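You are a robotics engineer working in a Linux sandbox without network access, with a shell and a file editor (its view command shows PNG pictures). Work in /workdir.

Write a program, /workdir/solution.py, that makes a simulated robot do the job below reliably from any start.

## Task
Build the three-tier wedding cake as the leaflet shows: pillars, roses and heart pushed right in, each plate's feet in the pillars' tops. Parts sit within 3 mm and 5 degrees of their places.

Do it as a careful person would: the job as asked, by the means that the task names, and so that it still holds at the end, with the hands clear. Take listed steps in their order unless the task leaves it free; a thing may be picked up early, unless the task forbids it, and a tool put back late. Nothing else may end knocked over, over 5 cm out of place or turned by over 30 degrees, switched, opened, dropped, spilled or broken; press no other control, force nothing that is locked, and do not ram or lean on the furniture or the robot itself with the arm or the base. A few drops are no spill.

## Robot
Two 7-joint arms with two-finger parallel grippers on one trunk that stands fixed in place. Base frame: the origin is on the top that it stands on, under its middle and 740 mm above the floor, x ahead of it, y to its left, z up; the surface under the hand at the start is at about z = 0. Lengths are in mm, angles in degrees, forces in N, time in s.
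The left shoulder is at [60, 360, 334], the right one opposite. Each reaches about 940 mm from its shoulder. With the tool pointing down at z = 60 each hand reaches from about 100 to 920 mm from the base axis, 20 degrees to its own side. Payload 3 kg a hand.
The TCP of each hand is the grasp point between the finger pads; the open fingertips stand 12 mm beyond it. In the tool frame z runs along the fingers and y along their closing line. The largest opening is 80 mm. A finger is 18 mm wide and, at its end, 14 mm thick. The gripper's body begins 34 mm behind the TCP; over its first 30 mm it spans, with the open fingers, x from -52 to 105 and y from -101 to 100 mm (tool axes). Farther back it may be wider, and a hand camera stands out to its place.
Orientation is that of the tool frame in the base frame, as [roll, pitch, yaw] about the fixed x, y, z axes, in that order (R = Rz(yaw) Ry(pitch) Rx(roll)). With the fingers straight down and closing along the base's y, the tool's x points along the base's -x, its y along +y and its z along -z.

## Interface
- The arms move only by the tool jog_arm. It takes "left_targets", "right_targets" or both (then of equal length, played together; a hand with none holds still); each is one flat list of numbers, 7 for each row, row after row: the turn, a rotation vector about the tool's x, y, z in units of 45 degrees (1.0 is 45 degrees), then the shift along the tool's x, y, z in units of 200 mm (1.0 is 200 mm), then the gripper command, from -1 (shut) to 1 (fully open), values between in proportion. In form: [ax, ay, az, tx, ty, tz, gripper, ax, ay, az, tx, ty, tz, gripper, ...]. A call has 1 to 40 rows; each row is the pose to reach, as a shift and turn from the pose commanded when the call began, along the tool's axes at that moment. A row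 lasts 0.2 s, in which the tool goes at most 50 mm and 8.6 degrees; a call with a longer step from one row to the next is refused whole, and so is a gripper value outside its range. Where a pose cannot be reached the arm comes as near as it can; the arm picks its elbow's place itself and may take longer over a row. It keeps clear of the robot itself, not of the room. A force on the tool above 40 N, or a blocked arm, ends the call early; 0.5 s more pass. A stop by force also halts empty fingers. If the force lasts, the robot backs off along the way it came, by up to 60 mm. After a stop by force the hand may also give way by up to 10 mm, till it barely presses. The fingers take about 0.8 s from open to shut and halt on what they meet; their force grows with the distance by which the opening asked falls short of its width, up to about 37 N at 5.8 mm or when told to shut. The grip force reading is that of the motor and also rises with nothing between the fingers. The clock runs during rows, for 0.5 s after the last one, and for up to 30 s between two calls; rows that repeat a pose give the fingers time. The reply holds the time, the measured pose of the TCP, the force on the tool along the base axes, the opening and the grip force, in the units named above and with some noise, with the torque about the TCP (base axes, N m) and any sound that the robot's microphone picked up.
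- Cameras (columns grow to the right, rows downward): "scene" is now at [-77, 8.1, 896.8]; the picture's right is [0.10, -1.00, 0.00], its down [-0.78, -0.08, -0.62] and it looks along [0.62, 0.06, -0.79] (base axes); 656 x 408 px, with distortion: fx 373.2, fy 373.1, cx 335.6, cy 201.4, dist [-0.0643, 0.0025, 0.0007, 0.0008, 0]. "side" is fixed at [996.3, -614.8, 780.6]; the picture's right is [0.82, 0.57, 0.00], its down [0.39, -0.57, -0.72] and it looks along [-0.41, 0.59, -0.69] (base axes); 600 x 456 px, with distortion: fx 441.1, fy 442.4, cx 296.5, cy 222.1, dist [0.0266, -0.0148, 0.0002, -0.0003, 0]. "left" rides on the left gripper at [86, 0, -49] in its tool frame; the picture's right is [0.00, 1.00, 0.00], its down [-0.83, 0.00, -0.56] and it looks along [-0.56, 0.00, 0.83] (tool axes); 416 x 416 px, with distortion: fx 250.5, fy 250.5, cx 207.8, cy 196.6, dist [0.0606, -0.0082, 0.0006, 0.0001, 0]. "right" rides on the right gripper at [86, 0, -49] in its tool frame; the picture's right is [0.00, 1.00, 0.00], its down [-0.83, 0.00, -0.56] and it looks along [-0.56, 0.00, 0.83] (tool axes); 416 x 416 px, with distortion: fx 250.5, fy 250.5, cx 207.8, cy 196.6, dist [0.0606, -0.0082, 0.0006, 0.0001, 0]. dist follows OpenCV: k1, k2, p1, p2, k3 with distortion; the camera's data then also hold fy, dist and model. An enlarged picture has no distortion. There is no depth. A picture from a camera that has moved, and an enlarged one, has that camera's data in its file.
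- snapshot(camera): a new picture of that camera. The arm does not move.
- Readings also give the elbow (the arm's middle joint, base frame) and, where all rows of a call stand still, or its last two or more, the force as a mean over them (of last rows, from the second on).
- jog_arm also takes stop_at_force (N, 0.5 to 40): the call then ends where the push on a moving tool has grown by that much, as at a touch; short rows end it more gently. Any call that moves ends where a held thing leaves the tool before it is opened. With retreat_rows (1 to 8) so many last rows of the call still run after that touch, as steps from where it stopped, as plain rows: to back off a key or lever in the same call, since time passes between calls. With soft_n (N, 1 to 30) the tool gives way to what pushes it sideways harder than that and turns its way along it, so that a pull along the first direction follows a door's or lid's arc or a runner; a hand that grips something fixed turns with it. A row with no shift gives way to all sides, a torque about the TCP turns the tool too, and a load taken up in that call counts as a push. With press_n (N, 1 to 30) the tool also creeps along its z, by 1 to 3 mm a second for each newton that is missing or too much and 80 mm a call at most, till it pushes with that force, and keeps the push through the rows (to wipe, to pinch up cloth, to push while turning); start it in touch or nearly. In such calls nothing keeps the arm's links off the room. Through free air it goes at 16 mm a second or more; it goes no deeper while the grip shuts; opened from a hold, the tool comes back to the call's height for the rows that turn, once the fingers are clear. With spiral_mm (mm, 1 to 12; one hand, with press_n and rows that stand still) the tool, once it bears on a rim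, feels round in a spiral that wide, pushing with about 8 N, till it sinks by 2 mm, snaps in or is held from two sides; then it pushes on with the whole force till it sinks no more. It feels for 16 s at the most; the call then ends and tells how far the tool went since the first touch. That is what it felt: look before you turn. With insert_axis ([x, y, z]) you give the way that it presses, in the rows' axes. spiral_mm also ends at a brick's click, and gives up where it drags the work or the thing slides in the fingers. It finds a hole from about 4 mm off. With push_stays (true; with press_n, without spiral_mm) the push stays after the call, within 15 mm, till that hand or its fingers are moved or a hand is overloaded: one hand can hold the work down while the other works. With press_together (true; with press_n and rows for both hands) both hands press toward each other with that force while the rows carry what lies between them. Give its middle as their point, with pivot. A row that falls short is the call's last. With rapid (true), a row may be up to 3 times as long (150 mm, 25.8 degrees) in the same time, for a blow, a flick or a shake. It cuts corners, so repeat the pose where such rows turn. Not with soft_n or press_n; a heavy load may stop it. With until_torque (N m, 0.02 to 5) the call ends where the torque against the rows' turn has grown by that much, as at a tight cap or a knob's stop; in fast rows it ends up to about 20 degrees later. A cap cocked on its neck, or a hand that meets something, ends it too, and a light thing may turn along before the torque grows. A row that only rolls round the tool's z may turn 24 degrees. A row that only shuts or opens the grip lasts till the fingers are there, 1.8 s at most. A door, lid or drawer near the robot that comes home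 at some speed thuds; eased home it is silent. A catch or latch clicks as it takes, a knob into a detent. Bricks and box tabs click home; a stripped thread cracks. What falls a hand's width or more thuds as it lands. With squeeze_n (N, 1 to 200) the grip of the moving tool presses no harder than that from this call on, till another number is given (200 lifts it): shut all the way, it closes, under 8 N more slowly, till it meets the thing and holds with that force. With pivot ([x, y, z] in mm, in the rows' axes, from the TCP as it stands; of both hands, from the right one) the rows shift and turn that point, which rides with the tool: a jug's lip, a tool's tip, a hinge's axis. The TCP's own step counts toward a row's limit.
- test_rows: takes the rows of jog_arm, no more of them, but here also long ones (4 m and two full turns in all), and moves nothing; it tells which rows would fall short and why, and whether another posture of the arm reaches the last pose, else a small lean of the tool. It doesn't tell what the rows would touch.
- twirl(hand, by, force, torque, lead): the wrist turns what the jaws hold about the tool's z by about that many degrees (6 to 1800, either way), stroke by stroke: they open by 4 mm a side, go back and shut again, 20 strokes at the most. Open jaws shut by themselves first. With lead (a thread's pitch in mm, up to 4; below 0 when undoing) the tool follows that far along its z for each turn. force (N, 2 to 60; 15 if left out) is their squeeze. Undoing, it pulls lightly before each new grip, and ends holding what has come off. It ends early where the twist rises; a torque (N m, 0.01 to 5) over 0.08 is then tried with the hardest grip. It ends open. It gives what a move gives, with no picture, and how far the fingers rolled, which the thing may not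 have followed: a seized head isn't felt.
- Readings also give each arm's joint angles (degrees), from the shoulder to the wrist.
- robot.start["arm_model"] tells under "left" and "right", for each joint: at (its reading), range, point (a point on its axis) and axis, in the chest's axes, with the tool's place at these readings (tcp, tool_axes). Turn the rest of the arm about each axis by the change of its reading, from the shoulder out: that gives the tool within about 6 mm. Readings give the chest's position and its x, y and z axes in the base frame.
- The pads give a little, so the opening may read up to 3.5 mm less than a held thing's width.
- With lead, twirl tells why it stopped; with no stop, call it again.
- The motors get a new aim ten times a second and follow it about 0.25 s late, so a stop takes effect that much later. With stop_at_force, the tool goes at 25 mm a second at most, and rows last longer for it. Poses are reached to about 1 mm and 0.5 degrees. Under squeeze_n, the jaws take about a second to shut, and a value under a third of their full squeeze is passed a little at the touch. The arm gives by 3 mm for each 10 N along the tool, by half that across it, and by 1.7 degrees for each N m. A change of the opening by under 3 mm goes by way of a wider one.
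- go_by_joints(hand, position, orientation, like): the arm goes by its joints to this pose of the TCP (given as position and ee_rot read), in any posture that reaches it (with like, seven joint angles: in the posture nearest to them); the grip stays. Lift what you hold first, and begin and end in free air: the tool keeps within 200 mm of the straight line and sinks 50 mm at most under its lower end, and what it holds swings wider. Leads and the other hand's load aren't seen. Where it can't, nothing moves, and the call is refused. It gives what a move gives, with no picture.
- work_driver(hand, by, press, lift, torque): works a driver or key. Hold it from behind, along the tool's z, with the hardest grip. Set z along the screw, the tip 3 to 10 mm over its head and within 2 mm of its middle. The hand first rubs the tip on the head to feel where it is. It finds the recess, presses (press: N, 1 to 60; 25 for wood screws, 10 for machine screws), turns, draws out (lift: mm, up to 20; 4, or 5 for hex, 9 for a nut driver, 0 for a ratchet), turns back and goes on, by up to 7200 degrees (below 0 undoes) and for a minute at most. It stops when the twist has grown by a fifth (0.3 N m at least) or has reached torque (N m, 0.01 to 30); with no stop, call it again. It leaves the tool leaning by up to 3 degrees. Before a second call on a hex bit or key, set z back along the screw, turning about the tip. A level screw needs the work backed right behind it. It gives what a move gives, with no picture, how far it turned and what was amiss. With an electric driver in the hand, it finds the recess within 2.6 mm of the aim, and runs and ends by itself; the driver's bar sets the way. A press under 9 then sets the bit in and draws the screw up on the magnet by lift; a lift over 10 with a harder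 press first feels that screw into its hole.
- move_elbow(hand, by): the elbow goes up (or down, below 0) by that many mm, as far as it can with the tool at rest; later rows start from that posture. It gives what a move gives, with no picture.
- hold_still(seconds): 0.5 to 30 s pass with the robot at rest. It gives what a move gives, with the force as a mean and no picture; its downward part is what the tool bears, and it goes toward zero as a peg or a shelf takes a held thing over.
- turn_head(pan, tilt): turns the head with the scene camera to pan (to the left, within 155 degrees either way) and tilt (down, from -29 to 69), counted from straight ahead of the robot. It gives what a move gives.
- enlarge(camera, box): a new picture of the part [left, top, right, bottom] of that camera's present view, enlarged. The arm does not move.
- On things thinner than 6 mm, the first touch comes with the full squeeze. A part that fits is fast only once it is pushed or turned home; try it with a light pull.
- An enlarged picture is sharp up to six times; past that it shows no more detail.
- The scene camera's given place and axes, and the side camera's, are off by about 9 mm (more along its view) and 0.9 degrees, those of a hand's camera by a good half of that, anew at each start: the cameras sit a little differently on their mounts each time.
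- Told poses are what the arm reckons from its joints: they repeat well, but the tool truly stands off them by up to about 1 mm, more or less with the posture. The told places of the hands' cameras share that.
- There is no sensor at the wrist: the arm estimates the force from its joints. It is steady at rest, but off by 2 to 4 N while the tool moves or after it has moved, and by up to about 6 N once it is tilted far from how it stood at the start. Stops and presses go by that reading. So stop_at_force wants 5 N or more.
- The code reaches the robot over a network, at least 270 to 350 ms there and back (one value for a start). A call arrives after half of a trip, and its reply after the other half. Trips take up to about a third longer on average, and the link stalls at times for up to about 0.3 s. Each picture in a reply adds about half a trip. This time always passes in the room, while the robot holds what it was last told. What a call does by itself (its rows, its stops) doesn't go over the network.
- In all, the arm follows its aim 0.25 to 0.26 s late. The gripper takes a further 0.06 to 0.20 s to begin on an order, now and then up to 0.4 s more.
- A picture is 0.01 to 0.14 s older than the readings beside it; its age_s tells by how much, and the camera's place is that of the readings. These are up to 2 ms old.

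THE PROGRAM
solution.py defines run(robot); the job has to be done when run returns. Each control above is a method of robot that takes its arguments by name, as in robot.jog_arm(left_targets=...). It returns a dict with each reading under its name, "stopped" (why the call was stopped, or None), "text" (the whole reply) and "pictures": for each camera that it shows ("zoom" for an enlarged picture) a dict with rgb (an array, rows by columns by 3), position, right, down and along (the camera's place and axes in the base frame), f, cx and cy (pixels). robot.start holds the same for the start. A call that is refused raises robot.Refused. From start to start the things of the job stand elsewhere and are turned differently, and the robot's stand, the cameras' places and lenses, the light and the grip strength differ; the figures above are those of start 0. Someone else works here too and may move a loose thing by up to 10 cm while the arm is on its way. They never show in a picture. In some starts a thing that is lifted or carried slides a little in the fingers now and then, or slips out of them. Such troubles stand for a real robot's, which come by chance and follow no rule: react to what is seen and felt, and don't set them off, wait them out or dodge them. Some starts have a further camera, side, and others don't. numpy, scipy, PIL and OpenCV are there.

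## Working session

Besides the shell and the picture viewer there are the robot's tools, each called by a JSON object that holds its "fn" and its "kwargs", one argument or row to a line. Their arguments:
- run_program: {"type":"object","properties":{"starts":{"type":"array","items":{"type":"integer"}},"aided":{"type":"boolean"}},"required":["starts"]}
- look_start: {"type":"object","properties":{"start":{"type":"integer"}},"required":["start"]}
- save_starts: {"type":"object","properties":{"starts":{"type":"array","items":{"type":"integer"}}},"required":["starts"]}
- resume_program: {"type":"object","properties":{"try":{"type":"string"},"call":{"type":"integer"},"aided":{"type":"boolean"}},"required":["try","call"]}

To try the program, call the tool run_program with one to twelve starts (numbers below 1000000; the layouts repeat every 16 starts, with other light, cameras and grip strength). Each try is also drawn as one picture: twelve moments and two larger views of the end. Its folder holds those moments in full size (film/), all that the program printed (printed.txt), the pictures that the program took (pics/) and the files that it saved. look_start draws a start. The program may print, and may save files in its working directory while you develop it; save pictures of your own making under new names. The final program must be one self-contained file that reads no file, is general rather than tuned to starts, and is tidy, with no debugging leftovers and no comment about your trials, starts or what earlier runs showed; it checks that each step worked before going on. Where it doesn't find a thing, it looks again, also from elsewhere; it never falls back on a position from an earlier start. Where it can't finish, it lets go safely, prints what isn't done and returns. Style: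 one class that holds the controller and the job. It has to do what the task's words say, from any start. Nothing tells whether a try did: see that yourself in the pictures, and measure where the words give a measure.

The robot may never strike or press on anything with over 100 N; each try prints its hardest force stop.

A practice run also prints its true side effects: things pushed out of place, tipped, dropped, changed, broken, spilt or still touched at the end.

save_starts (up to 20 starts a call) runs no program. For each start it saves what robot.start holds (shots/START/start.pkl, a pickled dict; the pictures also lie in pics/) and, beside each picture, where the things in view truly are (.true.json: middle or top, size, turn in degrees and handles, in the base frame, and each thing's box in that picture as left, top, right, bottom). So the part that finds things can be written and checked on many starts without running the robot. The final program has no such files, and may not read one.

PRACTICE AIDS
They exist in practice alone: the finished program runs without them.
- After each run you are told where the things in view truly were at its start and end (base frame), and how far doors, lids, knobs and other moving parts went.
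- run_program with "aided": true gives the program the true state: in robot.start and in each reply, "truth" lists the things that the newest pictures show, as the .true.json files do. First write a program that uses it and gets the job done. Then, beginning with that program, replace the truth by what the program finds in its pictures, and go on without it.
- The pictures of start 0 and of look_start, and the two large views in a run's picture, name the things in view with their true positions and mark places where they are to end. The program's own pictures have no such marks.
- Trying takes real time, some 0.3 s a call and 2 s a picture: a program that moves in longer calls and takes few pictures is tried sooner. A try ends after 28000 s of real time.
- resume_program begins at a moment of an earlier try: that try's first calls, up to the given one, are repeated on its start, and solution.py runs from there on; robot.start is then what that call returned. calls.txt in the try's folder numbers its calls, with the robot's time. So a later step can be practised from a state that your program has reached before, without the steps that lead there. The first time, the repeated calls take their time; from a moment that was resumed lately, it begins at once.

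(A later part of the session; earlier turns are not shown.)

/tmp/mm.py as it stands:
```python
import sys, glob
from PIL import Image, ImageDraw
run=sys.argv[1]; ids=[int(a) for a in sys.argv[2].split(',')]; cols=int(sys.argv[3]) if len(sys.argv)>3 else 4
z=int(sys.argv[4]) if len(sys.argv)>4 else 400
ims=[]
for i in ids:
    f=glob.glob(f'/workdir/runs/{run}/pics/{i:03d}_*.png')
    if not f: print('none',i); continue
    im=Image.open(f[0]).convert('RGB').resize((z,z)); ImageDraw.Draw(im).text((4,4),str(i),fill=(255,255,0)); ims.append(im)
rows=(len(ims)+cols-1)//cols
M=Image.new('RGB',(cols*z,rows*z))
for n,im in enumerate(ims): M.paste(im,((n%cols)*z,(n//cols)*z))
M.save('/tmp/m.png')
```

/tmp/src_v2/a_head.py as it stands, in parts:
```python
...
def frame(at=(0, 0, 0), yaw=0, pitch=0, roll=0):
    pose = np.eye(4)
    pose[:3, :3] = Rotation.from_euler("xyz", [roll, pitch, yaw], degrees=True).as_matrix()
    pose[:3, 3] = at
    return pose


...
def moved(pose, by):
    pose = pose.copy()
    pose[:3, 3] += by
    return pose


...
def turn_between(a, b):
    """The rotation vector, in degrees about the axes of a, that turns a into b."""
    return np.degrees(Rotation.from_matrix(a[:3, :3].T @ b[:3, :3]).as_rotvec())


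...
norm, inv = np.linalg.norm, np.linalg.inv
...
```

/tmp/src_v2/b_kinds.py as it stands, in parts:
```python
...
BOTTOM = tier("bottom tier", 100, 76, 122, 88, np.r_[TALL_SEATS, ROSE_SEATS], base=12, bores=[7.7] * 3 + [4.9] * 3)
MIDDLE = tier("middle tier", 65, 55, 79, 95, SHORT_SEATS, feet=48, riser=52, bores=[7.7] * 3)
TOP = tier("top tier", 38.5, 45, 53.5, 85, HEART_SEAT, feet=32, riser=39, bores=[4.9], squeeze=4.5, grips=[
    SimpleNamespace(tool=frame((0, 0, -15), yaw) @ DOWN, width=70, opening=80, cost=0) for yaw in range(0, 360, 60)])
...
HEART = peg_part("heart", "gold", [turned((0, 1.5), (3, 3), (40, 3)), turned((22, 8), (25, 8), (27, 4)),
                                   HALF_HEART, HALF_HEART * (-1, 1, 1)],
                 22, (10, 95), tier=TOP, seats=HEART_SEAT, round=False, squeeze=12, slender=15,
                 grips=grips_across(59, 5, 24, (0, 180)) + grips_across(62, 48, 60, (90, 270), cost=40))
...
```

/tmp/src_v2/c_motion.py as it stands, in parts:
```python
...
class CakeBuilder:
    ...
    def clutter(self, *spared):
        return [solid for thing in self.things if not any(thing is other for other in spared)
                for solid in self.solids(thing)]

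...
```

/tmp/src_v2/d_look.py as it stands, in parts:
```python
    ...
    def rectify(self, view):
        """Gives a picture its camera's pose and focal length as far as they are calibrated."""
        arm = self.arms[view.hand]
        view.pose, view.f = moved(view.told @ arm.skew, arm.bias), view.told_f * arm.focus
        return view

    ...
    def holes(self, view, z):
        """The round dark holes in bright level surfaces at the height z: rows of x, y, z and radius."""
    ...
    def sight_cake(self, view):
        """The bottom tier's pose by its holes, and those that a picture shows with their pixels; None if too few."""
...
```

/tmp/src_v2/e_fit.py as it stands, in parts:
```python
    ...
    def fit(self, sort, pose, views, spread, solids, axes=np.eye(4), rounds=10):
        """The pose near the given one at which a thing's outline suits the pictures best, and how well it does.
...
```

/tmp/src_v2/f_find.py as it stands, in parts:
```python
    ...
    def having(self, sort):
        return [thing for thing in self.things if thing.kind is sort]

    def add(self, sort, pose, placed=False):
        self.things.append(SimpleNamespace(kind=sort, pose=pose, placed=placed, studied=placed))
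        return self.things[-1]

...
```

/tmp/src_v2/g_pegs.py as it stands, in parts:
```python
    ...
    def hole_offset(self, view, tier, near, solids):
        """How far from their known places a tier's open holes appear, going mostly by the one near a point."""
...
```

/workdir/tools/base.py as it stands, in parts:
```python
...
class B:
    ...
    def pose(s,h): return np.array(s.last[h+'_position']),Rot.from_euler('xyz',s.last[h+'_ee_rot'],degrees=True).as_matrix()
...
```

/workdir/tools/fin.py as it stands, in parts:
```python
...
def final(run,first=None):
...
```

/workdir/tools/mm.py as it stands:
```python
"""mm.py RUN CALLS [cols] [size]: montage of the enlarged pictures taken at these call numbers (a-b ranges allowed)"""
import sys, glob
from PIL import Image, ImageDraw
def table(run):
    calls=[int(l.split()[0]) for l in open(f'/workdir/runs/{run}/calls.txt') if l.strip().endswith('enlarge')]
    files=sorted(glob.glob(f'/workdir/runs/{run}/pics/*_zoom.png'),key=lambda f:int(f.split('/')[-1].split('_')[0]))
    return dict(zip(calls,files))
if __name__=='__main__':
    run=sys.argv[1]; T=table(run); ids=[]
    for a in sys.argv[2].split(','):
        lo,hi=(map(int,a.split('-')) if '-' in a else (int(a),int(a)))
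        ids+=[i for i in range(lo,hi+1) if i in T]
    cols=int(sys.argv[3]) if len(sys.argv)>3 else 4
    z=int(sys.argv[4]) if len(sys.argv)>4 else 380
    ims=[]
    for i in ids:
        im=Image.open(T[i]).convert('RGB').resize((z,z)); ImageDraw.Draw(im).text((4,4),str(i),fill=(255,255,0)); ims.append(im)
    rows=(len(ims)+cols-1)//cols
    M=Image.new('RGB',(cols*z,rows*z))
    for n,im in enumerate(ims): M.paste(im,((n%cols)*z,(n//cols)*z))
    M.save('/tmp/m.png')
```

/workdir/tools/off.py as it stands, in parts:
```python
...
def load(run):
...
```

View /tmp/m.png

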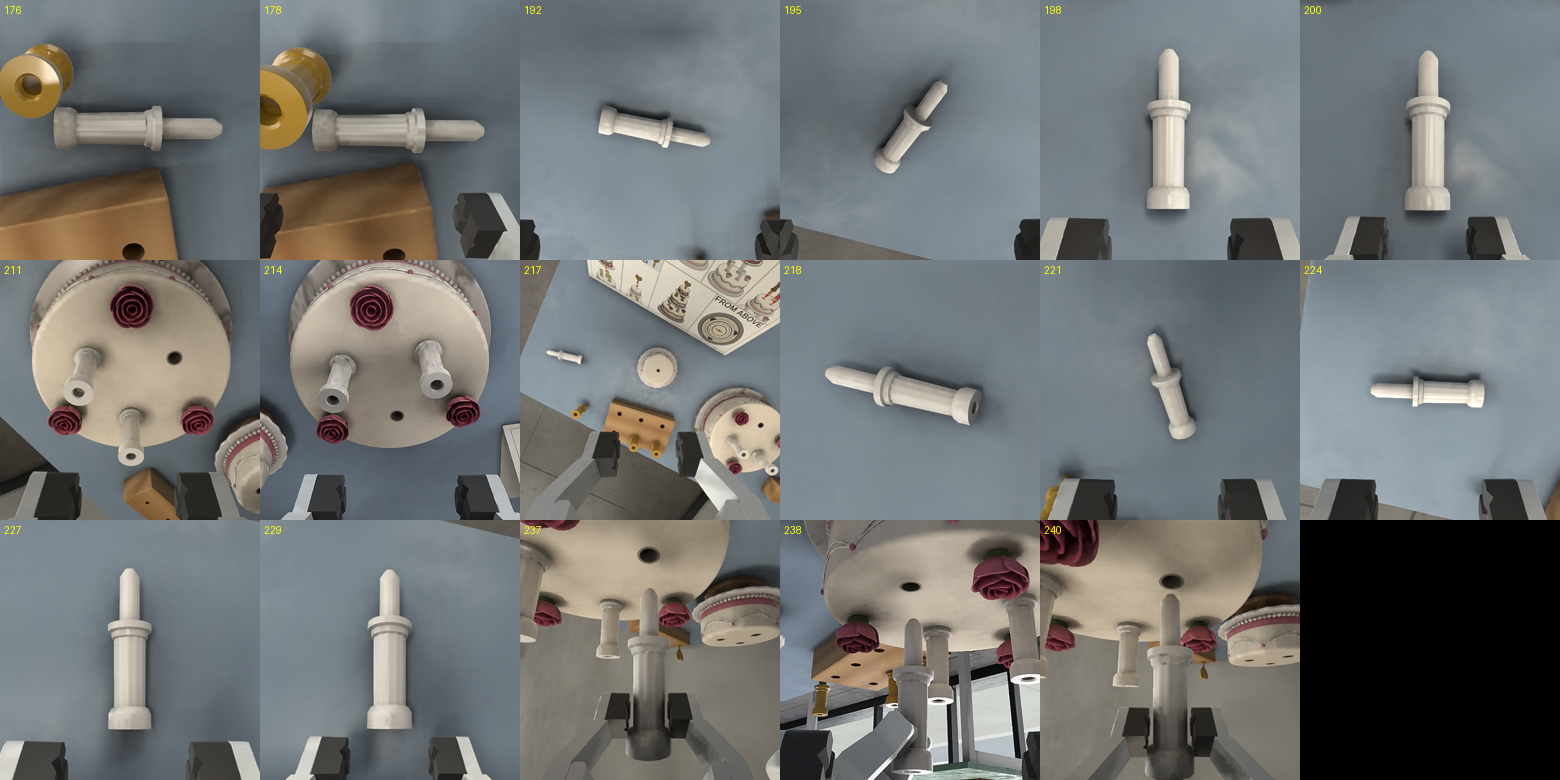

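{"fn": "run_program", "kwargs": {
  "starts": [8001,8003,8005,8008,8010,8015]
}}

```text
start 8001: the program ran to its end; ended at 746 s after 373 calls; force stops 0; side effects: none; picture: runs/034_start8001/film.png
truly, at the start (base frame, mm): middle cake tier middle [520.0, 293.0, 62.0], turned 89.0 degrees; top cake tier middle [547.0, -233.0, 57.0], turned 123.0 degrees; heart topper middle [768.0, 461.0, 60.0], turned 96.0 degrees; tall white pillar middle [687.0, -266.0, 56.0], turned 89.0 degrees; short gold pillar middle [747.0, -267.0, 53.0], turned 89.0 degrees; sugar rose middle [786.0, 270.0, 47.0], turned 96.0 degrees; tall white pillar middle [689.0, -203.0, 56.0], turned 89.0 degrees; short gold pillar middle [749.0, -204.0, 53.0], turned 89.0 degrees; sugar rose middle [780.0, 334.0, 47.0], turned 96.0 degrees; tall white pillar middle [690.0, -140.0, 56.0], turned 89.0 degrees; short gold pillar middle [750.0, -141.0, 53.0], turned 89.0 degrees; sugar rose middle [774.0, 398.0, 47.0], turned 96.0 degrees; wedding cake leaflet middle [341.0, -340.0, 133.0], turned 87.0 degrees; narrow wooden riser middle [547.0, -233.0, 18.0], turned 123.0 degrees; wide wooden riser middle [520.0, 293.0, 18.0], turned 89.0 degrees; bottom cake tier middle [615.0, 50.0, 44.0], turned 90.0 degrees
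truly, at the end (base frame, mm): middle cake tier middle [615.0, 50.0, 174.0], turned 90.0 degrees; top cake tier middle [615.0, 50.0, 273.0], turned 91.0 degrees; heart topper middle [616.0, 51.0, 317.0], turned 89.0 degrees; tall white pillar middle [639.0, 92.0, 100.0], turned 119.0 degrees; short gold pillar middle [631.0, 78.0, 216.0], turned 117.0 degrees; sugar rose middle [575.0, 119.0, 91.0], turned 80.0 degrees; tall white pillar middle [639.0, 8.0, 100.0], turned 104.0 degrees; short gold pillar middle [583.0, 50.0, 216.0], turned 89.0 degrees; sugar rose middle [575.0, -18.0, 91.0], turned 64.0 degrees; tall white pillar middle [567.0, 50.0, 100.0], turned 103.0 degrees; short gold pillar middle [631.0, 23.0, 216.0], turned 101.0 degrees; sugar rose middle [694.0, 50.0, 91.0], turned 81.0 degrees; wedding cake leaflet middle [341.0, -340.0, 133.0], turned 87.0 degrees
Setback: the bottom tier's holes were not seen often enough
Setback: the bottom tier's holes were not seen often enough
Setback: the top tier's feet are not over the pillars
The cake is built.

start 8003: the program ran to its end; ended at 721 s after 349 calls; force stops 0; side effects: none; picture: runs/034_start8003/film.png
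truly, at the start (base frame, mm): middle cake tier middle [506.0, 318.0, 62.0], turned 68.0 degrees; top cake tier middle [545.0, -232.0, 57.0], turned 62.0 degrees; heart topper middle [699.0, 470.0, 60.0], turned 92.0 degrees; tall white pillar middle [701.0, -292.0, 56.0], turned 107.0 degrees; short gold pillar middle [758.0, -275.0, 53.0], turned 107.0 degrees; sugar rose middle [707.0, 278.0, 47.0], turned 92.0 degrees; tall white pillar middle [683.0, -232.0, 56.0], turned 107.0 degrees; short gold pillar middle [740.0, -214.0, 53.0], turned 107.0 degrees; sugar rose middle [704.0, 342.0, 47.0], turned 92.0 degrees; tall white pillar middle [665.0, -171.0, 56.0], turned 107.0 degrees; short gold pillar middle [692.0, -113.0, 37.0], turned 119.0 degrees; sugar rose middle [702.0, 406.0, 47.0], turned 92.0 degrees; bottom cake tier middle [615.0, 50.0, 44.0], turned 90.0 degrees; wide wooden riser middle [506.0, 318.0, 18.0], turned 68.0 degrees; wedding cake leaflet middle [347.0, -290.0, 133.0], turned 93.0 degrees; flower block middle [703.0, 374.0, 22.0], turned 92.0 degrees
truly, at the end (base frame, mm): middle cake tier middle [614.0, 50.0, 174.0], turned 90.0 degrees; top cake tier middle [614.0, 51.0, 273.0], turned 89.0 degrees; heart topper middle [614.0, 51.0, 317.0], turned 90.0 degrees; tall white pillar middle [639.0, 92.0, 100.0], turned 127.0 degrees; short gold pillar middle [631.0, 78.0, 216.0], turned 134.0 degrees; sugar rose middle [576.0, 118.0, 91.0], turned 77.0 degrees; tall white pillar middle [566.0, 50.0, 100.0], turned 134.0 degrees; short gold pillar middle [630.0, 23.0, 216.0], turned 128.0 degrees; sugar rose middle [694.0, 50.0, 91.0], turned 77.0 degrees; tall white pillar middle [639.0, 9.0, 100.0], turned 120.0 degrees; short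 gold pillar middle [583.0, 51.0, 216.0], turned 174.0 degrees; sugar rose middle [576.0, -18.0, 91.0], turned 48.0 degrees; wedding cake leaflet middle [347.0, -290.0, 133.0], turned 93.0 degrees
The cake is built.

start 8005: the program ran to its end; ended at 727 s after 345 calls; force stops 0; side effects: none; picture: runs/034_start8005/film.png
truly, at the start (base frame, mm): middle cake tier middle [566.0, 319.0, 62.0], turned 83.0 degrees; top cake tier middle [588.0, -172.0, 57.0], turned 82.0 degrees; heart topper middle [705.0, 456.0, 60.0], turned 99.0 degrees; tall white pillar middle [721.0, -281.0, 56.0], turned 95.0 degrees; short gold pillar middle [781.0, -276.0, 53.0], turned 95.0 degrees; sugar rose middle [734.0, 266.0, 47.0], turned 99.0 degrees; tall white pillar middle [715.0, -219.0, 56.0], turned 95.0 degrees; short gold pillar middle [775.0, -213.0, 53.0], turned 95.0 degrees; sugar rose middle [724.0, 329.0, 47.0], turned 99.0 degrees; tall white pillar middle [709.0, -156.0, 56.0], turned 95.0 degrees; short gold pillar middle [769.0, -150.0, 53.0], turned 95.0 degrees; sugar rose middle [714.0, 393.0, 47.0], turned 99.0 degrees; wide wooden riser middle [566.0, 319.0, 18.0], turned 83.0 degrees; flower block middle [719.0, 361.0, 22.0], turned 99.0 degrees; bottom cake tier middle [615.0, 50.0, 44.0], turned 90.0 degrees; narrow wooden riser middle [588.0, -172.0, 18.0], turned 82.0 degrees
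truly, at the end (base frame, mm): middle cake tier middle [614.0, 50.0, 174.0], turned 91.0 degrees; top cake tier middle [614.0, 49.0, 273.0], turned 90.0 degrees; heart topper middle [614.0, 50.0, 317.0], turned 90.0 degrees; tall white pillar middle [567.0, 50.0, 100.0], turned 125.0 degrees; short gold pillar middle [630.0, 78.0, 216.0], turned 126.0 degrees; sugar rose middle [694.0, 50.0, 91.0], turned 83.0 degrees; tall white pillar middle [640.0, 9.0, 100.0], turned 111.0 degrees; short gold pillar middle [583.0, 49.0, 216.0], turned 82.0 degrees; sugar rose middle [575.0, 118.0, 91.0], turned 83.0 degrees; tall white pillar middle [638.0, 92.0, 100.0], turned 110.0 degrees; short gold pillar middle [630.0, 23.0, 216.0], turned 118.0 degrees; sugar rose middle [576.0, -18.0, 91.0], turned 68.0 degrees
The cake is built.

start 8008: the program ran to its end; ended at 930 s after 433 calls; force stops 0; side effects: none; picture: runs/034_start8008/film.png
truly, at the start (base frame, mm): middle cake tier middle [496.0, 347.0, 62.0], turned 116.0 degrees; top cake tier middle [513.0, -114.0, 57.0], turned 81.0 degrees; heart topper middle [731.0, 495.0, 60.0], turned 87.0 degrees; tall white pillar middle [671.0, -212.0, 56.0], turned 76.0 degrees; short gold pillar middle [736.0, -294.0, 37.0], turned 123.0 degrees; sugar rose middle [722.0, 303.0, 47.0], turned 87.0 degrees; tall white pillar middle [686.0, -151.0, 56.0], turned 76.0 degrees; short gold pillar middle [744.0, -166.0, 53.0], turned 76.0 degrees; sugar rose middle [725.0, 367.0, 47.0], turned 87.0 degrees; tall white pillar middle [702.0, -90.0, 56.0], turned 76.0 degrees; short gold pillar middle [734.0, 23.0, 13.0], turned 161.0 degrees; sugar rose middle [728.0, 431.0, 47.0], turned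 87.0 degrees; bottom cake tier middle [615.0, 100.0, 44.0], turned 90.0 degrees; narrow wooden riser middle [513.0, -114.0, 18.0], turned 81.0 degrees; flower block middle [727.0, 399.0, 22.0], turned 87.0 degrees; pillar block middle [715.0, -158.0, 22.0], turned 76.0 degrees
truly, at the end (base frame, mm): middle cake tier middle [615.0, 100.0, 174.0], turned 90.0 degrees; top cake tier middle [615.0, 100.0, 273.0], turned 89.0 degrees; heart topper middle [615.0, 100.0, 317.0], turned 89.0 degrees; tall white pillar middle [639.0, 142.0, 100.0], turned 106.0 degrees; short gold pillar middle [630.0, 73.0, 216.0], turned 151.0 degrees; sugar rose middle [576.0, 32.0, 91.0], turned 57.0 degrees; tall white pillar middle [639.0, 59.0, 100.0], turned 91.0 degrees; short gold pillar middle [632.0, 128.0, 216.0], turned 90.0 degrees; sugar rose middle [694.0, 100.0, 91.0], turned 58.0 degrees; tall white pillar middle [567.0, 101.0, 100.0], turned 91.0 degrees; short gold pillar middle [584.0, 100.0, 216.0], turned 177.0 degrees; sugar rose middle [576.0, 169.0, 91.0], turned 58.0 degrees
Setback: the short pillar did not come up in the fingers
The cake is built.

start 8010: the program ran to its end; ended at 847 s after 395 calls; force stops 0; side effects: none; picture: runs/034_start8010/film.png
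truly, at the start (base frame, mm): middle cake tier middle [537.0, 271.0, 62.0], turned 93.0 degrees; top cake tier middle [581.0, -233.0, 57.0], turned 95.0 degrees; heart topper middle [753.0, 419.0, 60.0], turned 81.0 degrees; tall white pillar middle [730.0, -295.0, 56.0], turned 95.0 degrees; short gold pillar middle [789.0, -290.0, 53.0], turned 95.0 degrees; sugar rose middle [724.0, 230.0, 47.0], turned 81.0 degrees; tall white pillar middle [724.0, -233.0, 56.0], turned 95.0 degrees; short gold pillar middle [784.0, -227.0, 53.0], turned 95.0 degrees; sugar rose middle [734.0, 293.0, 47.0], turned 81.0 degrees; tall white pillar middle [667.0, -140.0, 13.0], turned -73.0 degrees; short gold pillar middle [731.0, -118.0, 37.0], turned 156.0 degrees; sugar rose middle [743.0, 356.0, 47.0], turned 81.0 degrees; wedding cake leaflet middle [354.0, -341.0, 133.0], turned 100.0 degrees; narrow wooden riser middle [581.0, -233.0, 18.0], turned 95.0 degrees; bottom cake tier middle [615.0, 50.0, 44.0], turned 90.0 degrees; pillar block middle [754.0, -230.0, 22.0], turned 95.0 degrees
truly, at the end (base frame, mm): middle cake tier middle [615.0, 50.0, 174.0], turned 89.0 degrees; top cake tier middle [614.0, 50.0, 273.0], turned 89.0 degrees; heart topper middle [615.0, 49.0, 317.0], turned 90.0 degrees; tall white pillar middle [638.0, 8.0, 100.0], turned 126.0 degrees; short gold pillar middle [631.0, 77.0, 216.0], turned 123.0 degrees; sugar rose middle [575.0, -18.0, 91.0], turned 67.0 degrees; tall white pillar middle [639.0, 91.0, 100.0], turned 125.0 degrees; short gold pillar middle [630.0, 22.0, 216.0], turned 123.0 degrees; sugar rose middle [694.0, 50.0, 91.0], turned 67.0 degrees; tall white pillar middle [567.0, 50.0, 100.0], turned 60.0 degrees; short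 gold pillar middle [582.0, 51.0, 216.0], turned -131.0 degrees; sugar rose middle [576.0, 118.0, 91.0], turned 66.0 degrees; wedding cake leaflet middle [354.0, -341.0, 133.0], turned 100.0 degrees
The cake is built.

start 8015: the program ran to its end; ended at 764 s after 378 calls; force stops 0; side effects: none; picture: runs/034_start8015/film.png
truly, at the start (base frame, mm): middle cake tier middle [591.0, 292.0, 62.0], turned 93.0 degrees; top cake tier middle [545.0, -184.0, 57.0], turned 76.0 degrees; heart topper middle [794.0, 409.0, 60.0], turned 93.0 degrees; tall white pillar middle [706.0, -305.0, 56.0], turned 106.0 degrees; short gold pillar middle [750.0, -407.0, 13.0], turned -6.0 degrees; sugar rose middle [802.0, 217.0, 47.0], turned 93.0 degrees; tall white pillar middle [689.0, -245.0, 56.0], turned 106.0 degrees; short gold pillar middle [747.0, -228.0, 53.0], turned 106.0 degrees; sugar rose middle [800.0, 281.0, 47.0], turned 93.0 degrees; tall white pillar middle [672.0, -184.0, 56.0], turned 106.0 degrees; short gold pillar middle [729.0, -168.0, 53.0], turned 106.0 degrees; sugar rose middle [797.0, 345.0, 47.0], turned 93.0 degrees; wedding cake leaflet middle [312.0, -283.0, 133.0], turned 78.0 degrees; narrow wooden riser middle [545.0, -184.0, 18.0], turned 76.0 degrees; pillar block middle [718.0, -237.0, 22.0], turned 106.0 degrees
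truly, at the end (base frame, mm): middle cake tier middle [615.0, 51.0, 174.0], turned 89.0 degrees; top cake tier middle [615.0, 51.0, 273.0], turned 89.0 degrees; heart topper middle [615.0, 51.0, 317.0], turned 91.0 degrees; tall white pillar middle [639.0, 9.0, 100.0], turned 140.0 degrees; short gold pillar middle [584.0, 51.0, 216.0], turned 149.0 degrees; sugar rose middle [576.0, -18.0, 91.0], turned 71.0 degrees; tall white pillar middle [639.0, 92.0, 100.0], turned 124.0 degrees; short gold pillar middle [632.0, 79.0, 216.0], turned 120.0 degrees; sugar rose middle [694.0, 50.0, 91.0], turned 78.0 degrees; tall white pillar middle [567.0, 51.0, 100.0], turned 131.0 degrees; short gold pillar middle [630.0, 23.0, 216.0], turned 120.0 degrees; sugar rose middle [576.0, 119.0, 91.0], turned 63.0 degrees; wedding cake leaflet middle [312.0, -283.0, 133.0], turned 78.0 degrees
Setback: the heart does not sit in its place
The cake is built.
```

```bash
cd /workdir; mkdir -p keep && cp solution.py keep/final_v2.py && cp -r src keep/src_v2; PYTHONPATH=$PYTHONPATH:tools python3 tools/mm.py 034_start8001 1-62 6 260; cat tools/fin.py
```

```text
"""final-build runs offline: from fin import *; k,V=final('027_start5012'); V(call,hand) -> view"""
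from lg import *
import json
from mm import table
def final(run,first=None):
    n=int(run.split('start')[1])%16
    k=CakeBuilder(SimpleNamespace(start=pickle.load(open(f'/workdir/shots/{n}/start.pkl','rb'))))
    T=table(run)
    def V(call,hand,gap=60):
        J=json.load(open(T[call].replace('.png','.json')));told=np.eye(4);told[:3]=np.c_[J['right'],J['down'],J['along'],J['position']]
        rgb=cv2.imread(T[call])[:,:,::-1].astype(np.float32)
        tool=moved(told@inv(k.arms[hand].mount),k.arms[hand].bias)
        v=SimpleNamespace(hand=hand,told=told,rgb=rgb,told_f=J['f'],middle=np.array([J['cx'],J['cy']]),maps={},grippers=k.gripper_solids(tool,gap),tool=tool)
        return k.rectify(v)
    calls=iter(T);look=k.look
    k.look=lambda hand,*a,**kw:V(next(calls),hand)
    k.park=lambda *a,**kw:None
    k.orient();k.look=look;k.calls=list(T)
    return k,V
```

View /tmp/m.png

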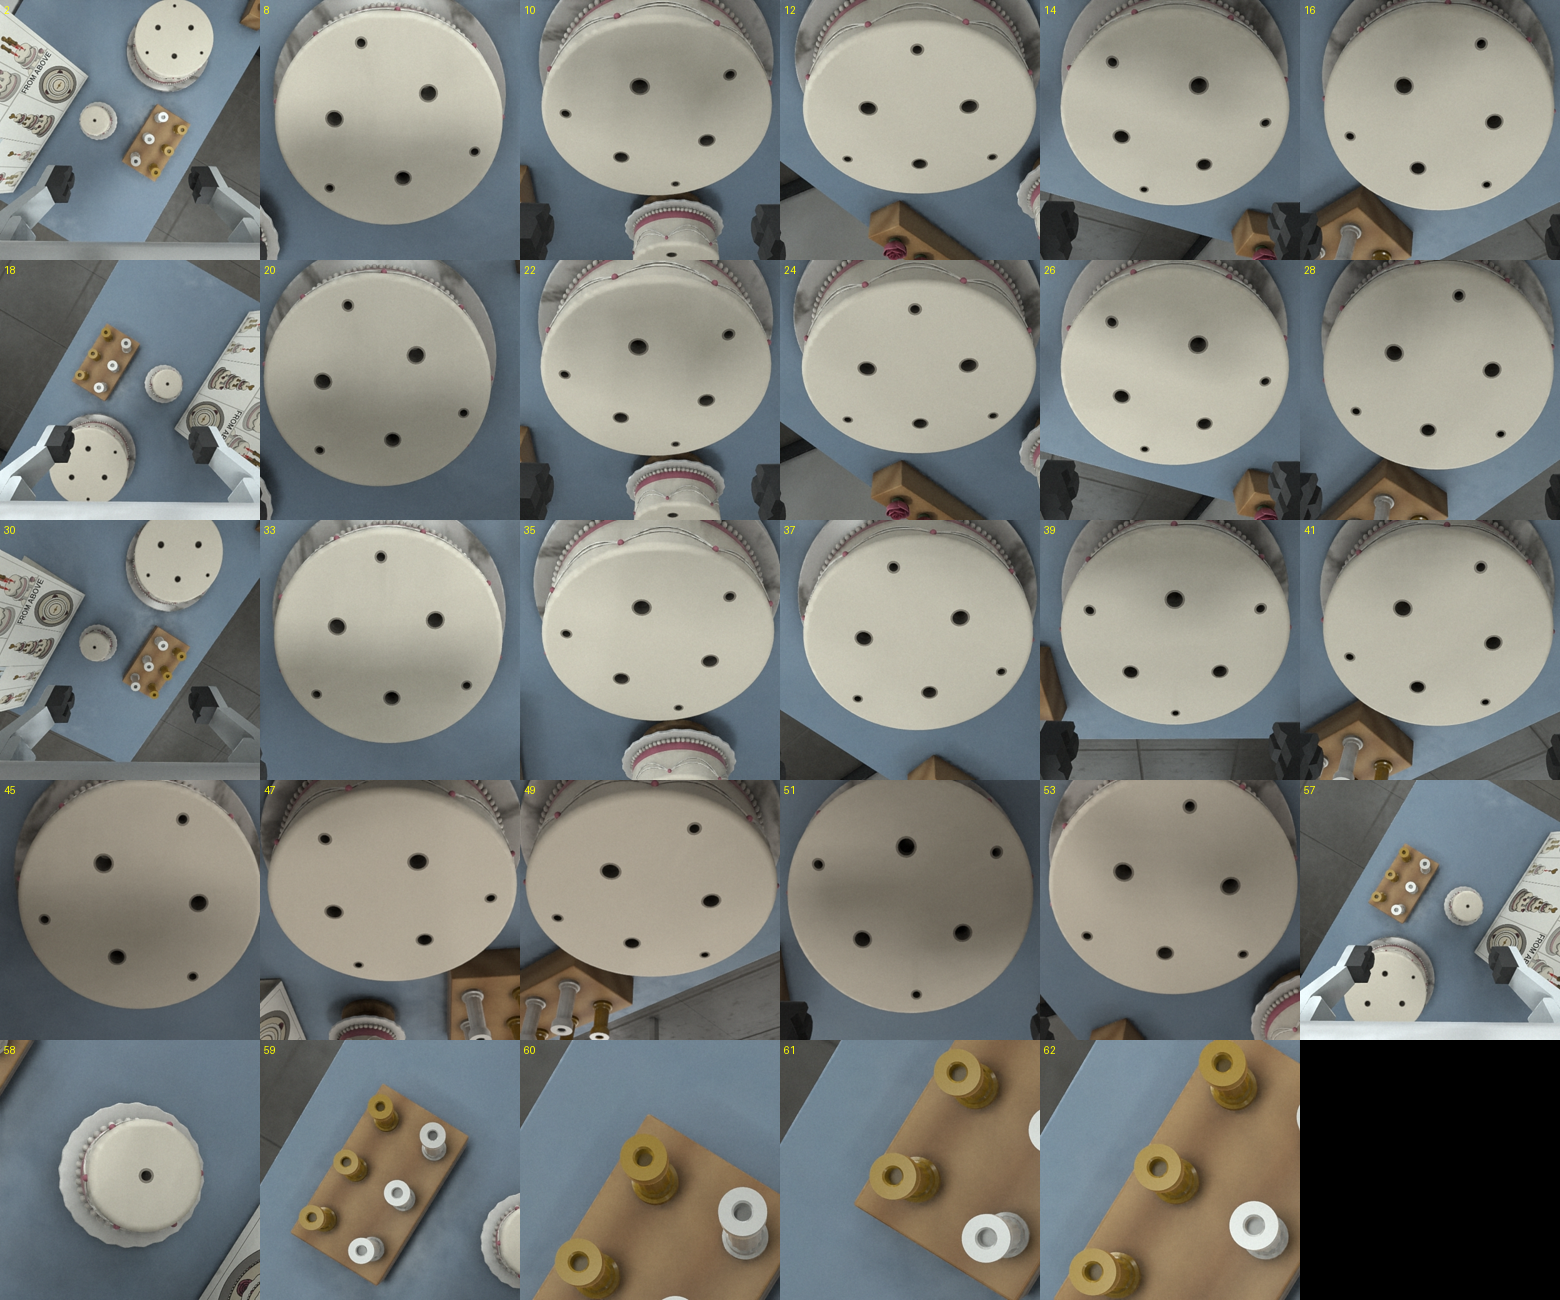

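```bash
cd /workdir && cat tools/lg.py | head -30; cat > /tmp/c1.py <<'E'
from fin import *
run='034_start8001'
k=CakeBuilder(SimpleNamespace(start=pickle.load(open(f'/workdir/shots/1/start.pkl','rb'))))
T=table(run)
def V(call,hand):
    J=json.load(open(T[call].replace('.png','.json')));told=np.eye(4);told[:3]=np.c_[J['right'],J['down'],J['along'],J['position']]
    rgb=cv2.imread(T[call])[:,:,::-1].astype(np.float32)
    return k.rectify(SimpleNamespace(hand=hand,told=told,rgb=rgb,told_f=J['f'],middle=np.array([J['cx'],J['cy']]),maps={},grippers=[]))
for c in [c for c in T if c<55]:
    v=V(c,'right' if c<43 else 'left');h=k.holes(v,88)
    big=h[h[:,3]>6];cen=big[:,:2].mean(0)
    s=k.sight_cake(v)
    print(c,len(h),'big r',norm(big[:,:2]-cen,axis=1).round(1),'small r',norm(h[h[:,3]<=6][:,:2]-cen,axis=1).round(1),'rad',h[:,3].round(1),cen.round(0),None if s is None else len(s.points))
E
PYTHONPATH=$PYTHONPATH:tools python3 /tmp/c1.py
```

```text
"""dev logs: from lg import *; k,L=opn('015_start6')"""
from off import *
SORT={s.name:s for s in KINDS}
def opn(run):
    d=glob.glob(f'/workdir/runs/{run}*')[0] if '_' not in run else f'/workdir/runs/{run}'
    L=pickle.load(open(d+'/log.pkl','rb'));n=int(d.split('start')[1])%16
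    k=CakeBuilder(SimpleNamespace(start=pickle.load(open(f'/workdir/shots/{n}/start.pkl','rb'))))
    for h in HANDS:vars(k.arms[h]).update(vars(L['arms'][h]))
    for v in L['views']:v.rgb=cv2.imdecode(v.rgb,1).astype(np.float32);v.maps={}
    return k,L
def state(k,v):
    k.things=[]
    for n,p,pl in v.things:k.add(SORT[n],p,pl)
def over(k,v,items=(),label='',z=1.0,flip=False):
    im=cv2.resize(v.rgb.astype(np.uint8)[:,:,::-1],None,fx=z,fy=z,interpolation=cv2.INTER_AREA if z<1 else cv2.INTER_CUBIC)
    for sort,pose in items:
        p,n=k.outline(v,sort,pose,[])
        for x,y in (k.project(v,carry(pose,p))+0.5)*z-0.5 if len(p) else []:im[int(round(y)),int(round(x))]=(0,255,0)
    if flip:im=im[::-1,::-1].copy()
    cv2.putText(im,str(label),(4,14),0,0.45,(0,255,255));return im
def pics(k,L,ids,z=0.75,cols=4,flip=True):mont([over(k,L['views'][i],(),i,z,flip) for i in ids],'/tmp/m.png',cols)
def fits(k,L,ids,z=1.0,cols=4):
    ims=[]
    for i in ids:
        f=L['fits'][i]
        for j,vp in zip(f['views'],f['vp']):
            v=L['views'][j];v.pose=vp;ims.append(over(k,v,[(SORT[f['sort']],f['pose'])],'f%d v%d q%.2f'%(i,j,f['q']),z,True))
    mont(ims,'/tmp/m.png',cols)
2 11 big r [46.1 46.2 46.1] small r [ 75.8  76.1  75.9 279.2 225.7 276.7 314.8 330.8] rad [4.5 7.4 7.4 4.5 4.5 7.4 4.4 4.8 4.9 4.8 4.9] [617.  46.] 6
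8 6 big r [45.2 45.3 45.3] small r [74.5 74.7 74.3] rad [4.6 7.4 7.4 4.6 7.4 4.6] [619.  47.] 6
10 7 big r [ 99.9  58.2  44.  168.5] small r [116.7 106.1  19.8] rad [4.6 7.3 4.5 7.2 7.2 4.4 7.5] [596.  98.] None
12 6 big r [44.8 45.  44.9] small r [73.9 74.2 73.6] rad [4.6 7.4 7.3 4.5 4.5 7.3] [611.  47.] 4
14 6 big r [44.1 44.1 44.3] small r [72.7 72.8 72.5] rad [4.5 7.3 4.5 7.2 7.2 4.4] [610.  50.] None
16 6 big r [44.9 44.8 44.7] small r [73.7 73.6 74. ] rad [4.5 7.3 7.3 4.5 7.2 4.5] [613.  54.] 4
18 10 big r [45.9 45.8 46. ] small r [329.7 314.1 275.9 224.9 278.5  75.5  75.8] rad [4.8 5.1 4.9 5.  4.5 7.4 4.5 7.4 7.4 4.6] [617.  36.] 5
20 6 big r [45.2 45.3 45.3] small r [74.5 74.7 74.3] rad [4.6 7.4 7.4 4.6 7.4 4.6] [619.  46.] 6
22 7 big r [100.   58.2  44.  168.7] small r [116.8 106.2  19.8] rad [4.6 7.3 4.5 7.2 7.2 4.4 7.5] [596.  98.] None
24 7 big r [44.9 45.  44.9] small r [98.  73.9 74.2 73.7] rad [2.2 4.6 7.4 7.3 4.5 4.5 7.3] [611.  47.] 4
26 6 big r [44.1 44.1 44.3] small r [72.7 72.9 72.6] rad [4.5 7.3 4.5 7.2 7.2 4.4] [611.  50.] None
28 6 big r [44.9 44.8 44.8] small r [73.7 73.5 74. ] rad [4.5 7.3 7.3 4.5 7.2 4.5] [614.  54.] 4
30 12 big r [46.1 46.2 46. ] small r [ 75.9  75.9 199.4 277.9 225.7 258.  276.4 318.1 330.6] rad [7.4 7.4 4.5 4.5 7.4 4.9 4.6 4.9 4.9 4.9 5.  5. ] [617.  46.] 5
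33 6 big r [45.2 45.3 45.2] small r [74.4 74.7 74.3] rad [4.6 7.4 7.4 4.6 4.5 7.4] [620.  48.] 6
35 6 big r [45.1 45.2 44.9] small r [74.1 74.2 74.2] rad [4.6 7.4 4.6 7.4 7.4 4.5] [615.  45.] 6
37 6 big r [45.  45.1 45.2] small r [74.3 74.5 74. ] rad [4.6 7.4 7.3 4.6 7.4 4.6] [611.  48.] 6
39 6 big r [44.1 44.1 44.3] small r [72.7 72.7 72.7] rad [7.2 4.5 4.4 7.1 7.2 4.4] [611.  52.] None
41 6 big r [44.9 44.8 44.7] small r [73.6 73.5 74. ] rad [4.5 7.3 7.3 4.5 7.2 4.5] [613.  54.] 4
45 6 big r [48.3 48.3 48.2] small r [79.4 79.4 79.4] rad [4.9 7.9 7.9 4.9 7.9 4.9] [618.  47.] 6
47 6 big r [48.1 48.2 48.2] small r [79.3 79.4 79.2] rad [4.9 7.9 4.8 7.8 7.7 4.7] [619.  51.] 6
49 7 big r [48.3 48.3 48.2] small r [ 79.4  79.4  79.5 236.2] rad [4.9 7.9 7.8 4.8 7.7 4.8 5.6] [616.  54.] 6
51 6 big r [48.5 48.5 48.5] small r [79.8 79.9 79.8] rad [7.9 5.  4.9 8.  7.9 4.9] [614.  54.] 6
53 6 big r [48.3 48.3 48.2] small r [79.5 79.5 79.5] rad [4.9 7.9 7.9 4.9 7.9 4.9] [611.  50.] 6
```

```bash
cd /workdir && grep -n hold_still runs/034_start8008/calls.txt runs/034_start8015/calls.txt; tail -42 runs/034_start8015/calls.txt | tr '\n' ';'; PYTHONPATH=$PYTHONPATH:tools python3 tools/mm.py 034_start8015 345-378 4 380
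```

```text
runs/034_start8008/calls.txt:106:106 250.7 s hold_still
runs/034_start8015/calls.txt:290:290 588.5 s hold_still
runs/034_start8015/calls.txt:370:370 746.3 s hold_still
337 678.7 s jog_arm;338 680.8 s jog_arm;339 683.6 s jog_arm;340 686.5 s jog_arm;341 691.9 s jog_arm;342 693.7 s go_by_joints;343 699.1 s jog_arm;344 699.4 s enlarge;345 699.8 s enlarge;346 702.1 s jog_arm;347 702.4 s enlarge;348 702.9 s enlarge;349 707.3 s jog_arm;350 708.5 s jog_arm;351 710.3 s jog_arm;352 710.5 s enlarge;353 711.0 s enlarge;354 715.8 s jog_arm;355 716.1 s enlarge;356 717.7 s jog_arm;357 718.0 s enlarge;358 719.5 s jog_arm;359 721.5 s jog_arm;360 724.1 s jog_arm;361 727.0 s jog_arm;362 735.5 s jog_arm;363 736.7 s jog_arm;364 737.0 s enlarge;365 737.4 s enlarge;366 739.8 s jog_arm;367 740.1 s enlarge;368 740.5 s enlarge;369 745.0 s jog_arm;370 746.3 s hold_still;371 747.5 s jog_arm;372 749.3 s jog_arm;373 749.6 s enlarge;374 750.0 s enlarge;375 755.0 s jog_arm;376 756.9 s go_by_joints;377 761.4 s jog_arm;378 763.4 s go_by_joints;
```

View /tmp/m.png

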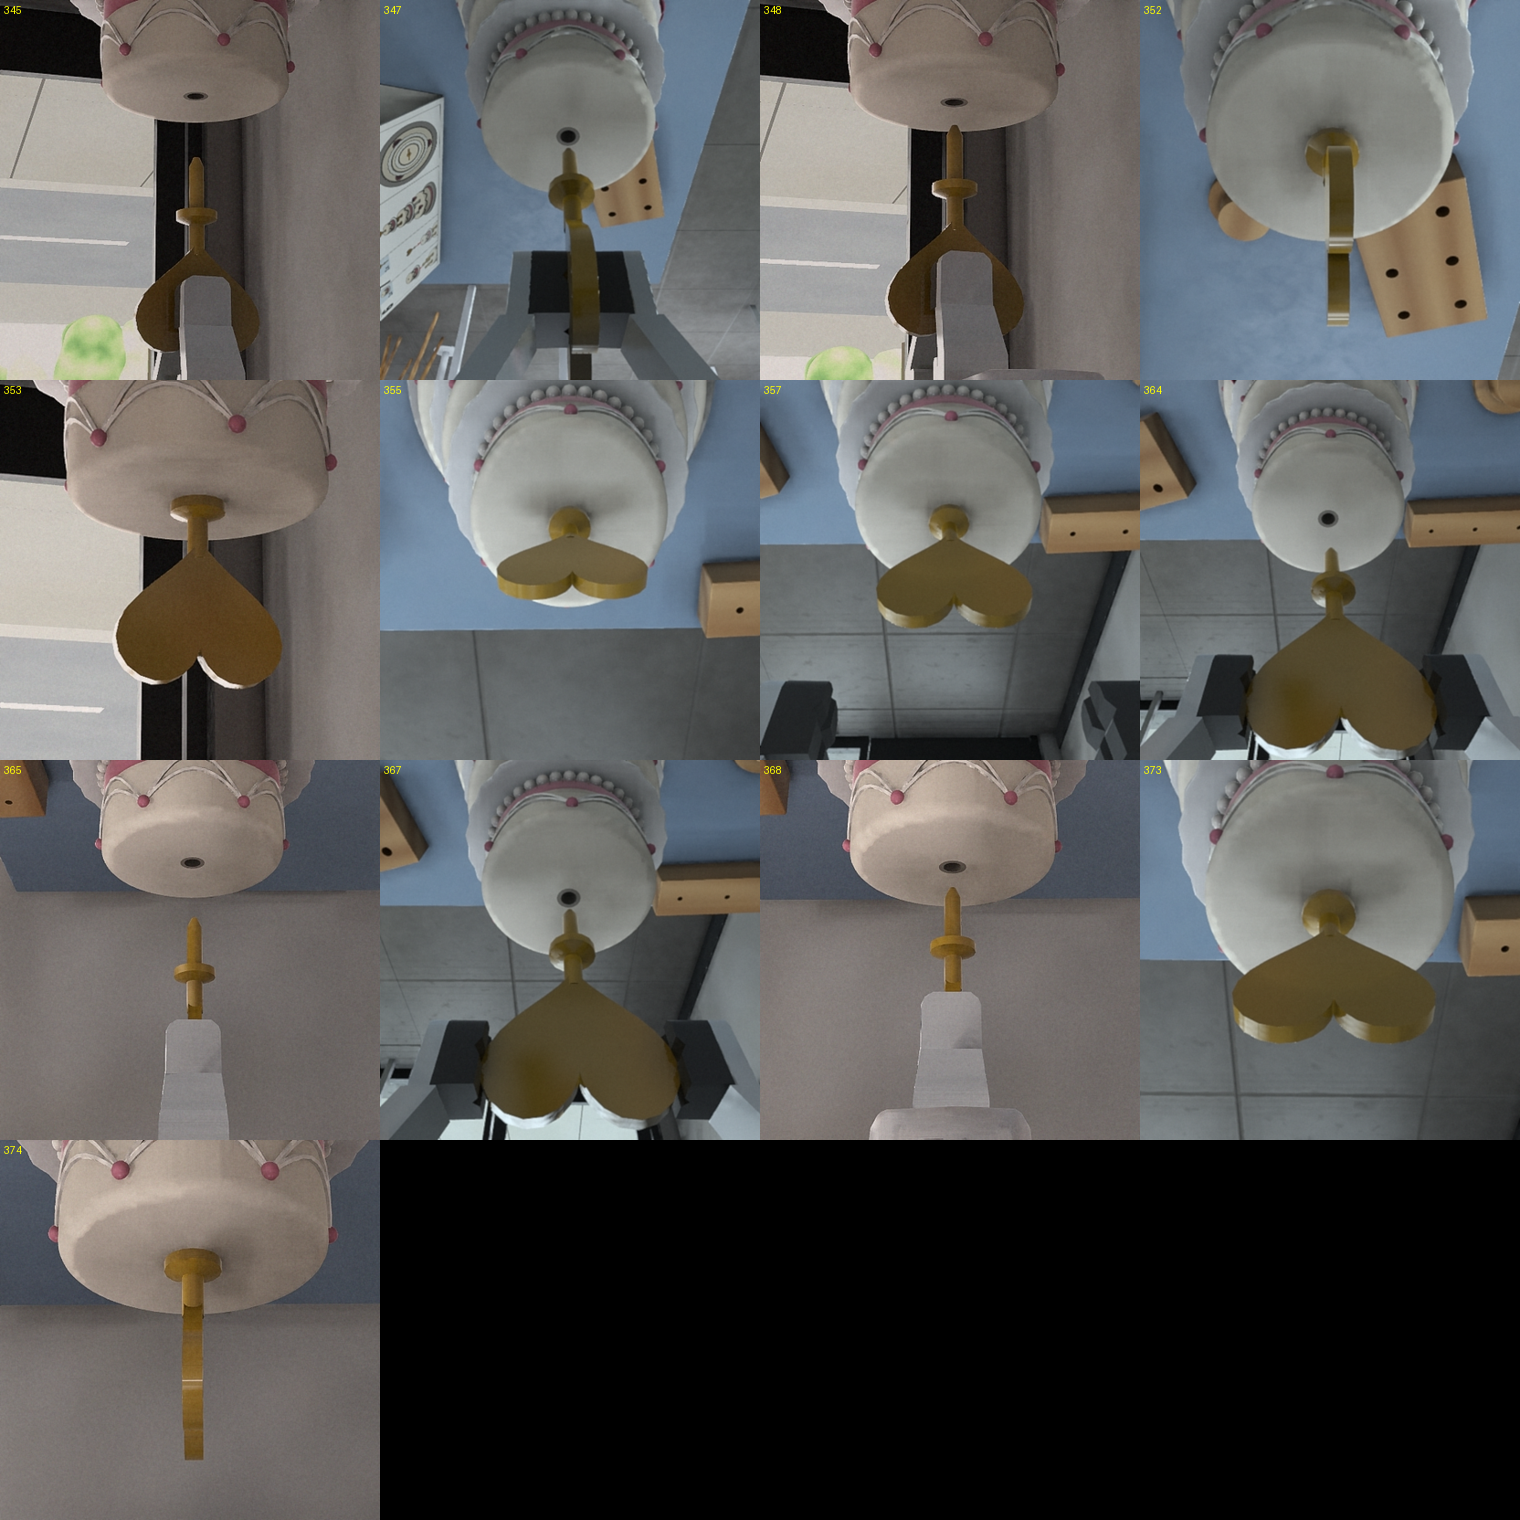

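```bash
cd /workdir && cat > /tmp/c2.py <<'E'
from fin import *
k,V=final('034_start8015')
print(k.having(BOTTOM)[0].pose[:3,3],[(a.skew[:3,3],a.bias) for a in k.arms.values()])
b=k.having(BOTTOM)[0].pose
k.add(MIDDLE,frame((615,51,203),179),True)
top=k.add(TOP,frame((615,51,301),180),True)
print(b[:3,3])
top.pose[:2,3]=b[:2,3]+(0,1)
seat=top.pose@frame((0,0,-22),90)
for c,h in (344,'right'),(345,'left'),(347,'right'),(348,'left'),(364,'right'),(365,'left'),(367,'right'),(368,'left'):
    v=V(c,h);print(c,h,k.hole_offset(v,top,top.pose[:3,3],[]),(v.pose[:3,3]-top.pose[:3,3]).round())
for cs in (352,353),(373,374):
  for shift in (0,1):
    vs=[V(cs[0],'right',24),V(cs[1],'left')]
    pre=[V(cs[0]-(5 if cs[0]==352 else 6),'right'),V(cs[1]-(5 if cs[0]==352 else 6),'left')]
    o=[k.hole_offset(v,top,top.pose[:3,3],[]) for v in pre]
    s=seat
    if shift: vs[1].pose=moved(vs[1].pose,o[0]-o[1]);s=moved(seat,o[0])
    for i in range(4):
        p,m=k.fit(HEART,s,vs,(1,1,4,1,1,4),k.clutter());print(cs,shift,(p-s)[:3,3].round(1),turn_between(s,p).round(1),round(m,2))
E
PYTHONPATH=$PYTHONPATH:tools python3 /tmp/c2.py
```

```text
[615.34  50.5   88.  ] [(array([-5.45, -2.97,  6.81]), array([ 0.39,  0.19, -0.02])), (array([-1.52, -2.2 , -1.41]), array([-0.39, -0.19, -1.45]))]
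[615.34  50.5   88.  ]
344 right [4.88 0.   0.  ] [ -2.  88. 135.]
345 left [ 2.43 -5.17  0.  ] [-354.  -99.  135.]
347 right [ 4.93 -0.69  0.  ] [ -2.  88. 118.]
348 left [ 2.62 -5.26  0.  ] [-354.  -99.  135.]
364 right [-0.8   5.04  0.  ] [-89.  -3. 138.]
365 left [6.4  0.15 0.  ] [   5. -284.  152.]
367 right [-0.58  4.75  0.  ] [-89.  -2. 121.]
368 left [6.39 0.3  0.  ] [   5. -284.  152.]
(352, 353) 0 [ 7.2 -1.8 -3.1] [1.  0.  1.2] 0.47
(352, 353) 0 [ 0.9 -4.5 -1.8] [ -0.7  -1.3 -10.9] 0.06
(352, 353) 0 [ 7.9 -1.  -3.1] [1.4 1.2 1.3] 0.47
(352, 353) 0 [ 0.7 -4.8 -1.2] [ 0.4 -1.1  0.1] 0.08
(352, 353) 1 [ 3.1  0.5 -1.2] [ 1.6 -0.1  1.3] 0.46
(352, 353) 1 [ 3.9  0.7 -1.2] [ 2.3 -0.1  0.6] 0.46
(352, 353) 1 [ 4.   1.1 -2.5] [ 2.3 -0.7  0.8] 0.31
(352, 353) 1 [ 3.7  0.9 -1.1] [2.1 0.4 0.8] 0.45
(373, 374) 0 [-1.5  5.   0.9] [-1.   1.7  5.2] 0.29
(373, 374) 0 [-2.3  5.2  0.9] [-1.8  1.4  4.4] 0.32
(373, 374) 0 [-2.4  5.4  0.9] [-1.9  1.7  4.3] 0.32
(373, 374) 0 [-2.   5.2  1.2] [-1.2  1.3  4. ] 0.32
(373, 374) 1 [-0.  -0.1 -0.3] [-0.7 -0.6 -0.4] 0.62
(373, 374) 1 [ 0.2 -0.  -0.3] [-0.6 -0.6 -0.8] 0.62
(373, 374) 1 [ 0.1 -0.  -0.4] [-0.6 -0.6 -0.9] 0.62
(373, 374) 1 [ 0.1 -0.  -0.3] [-0.7 -0.6 -0.5] 0.62
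```

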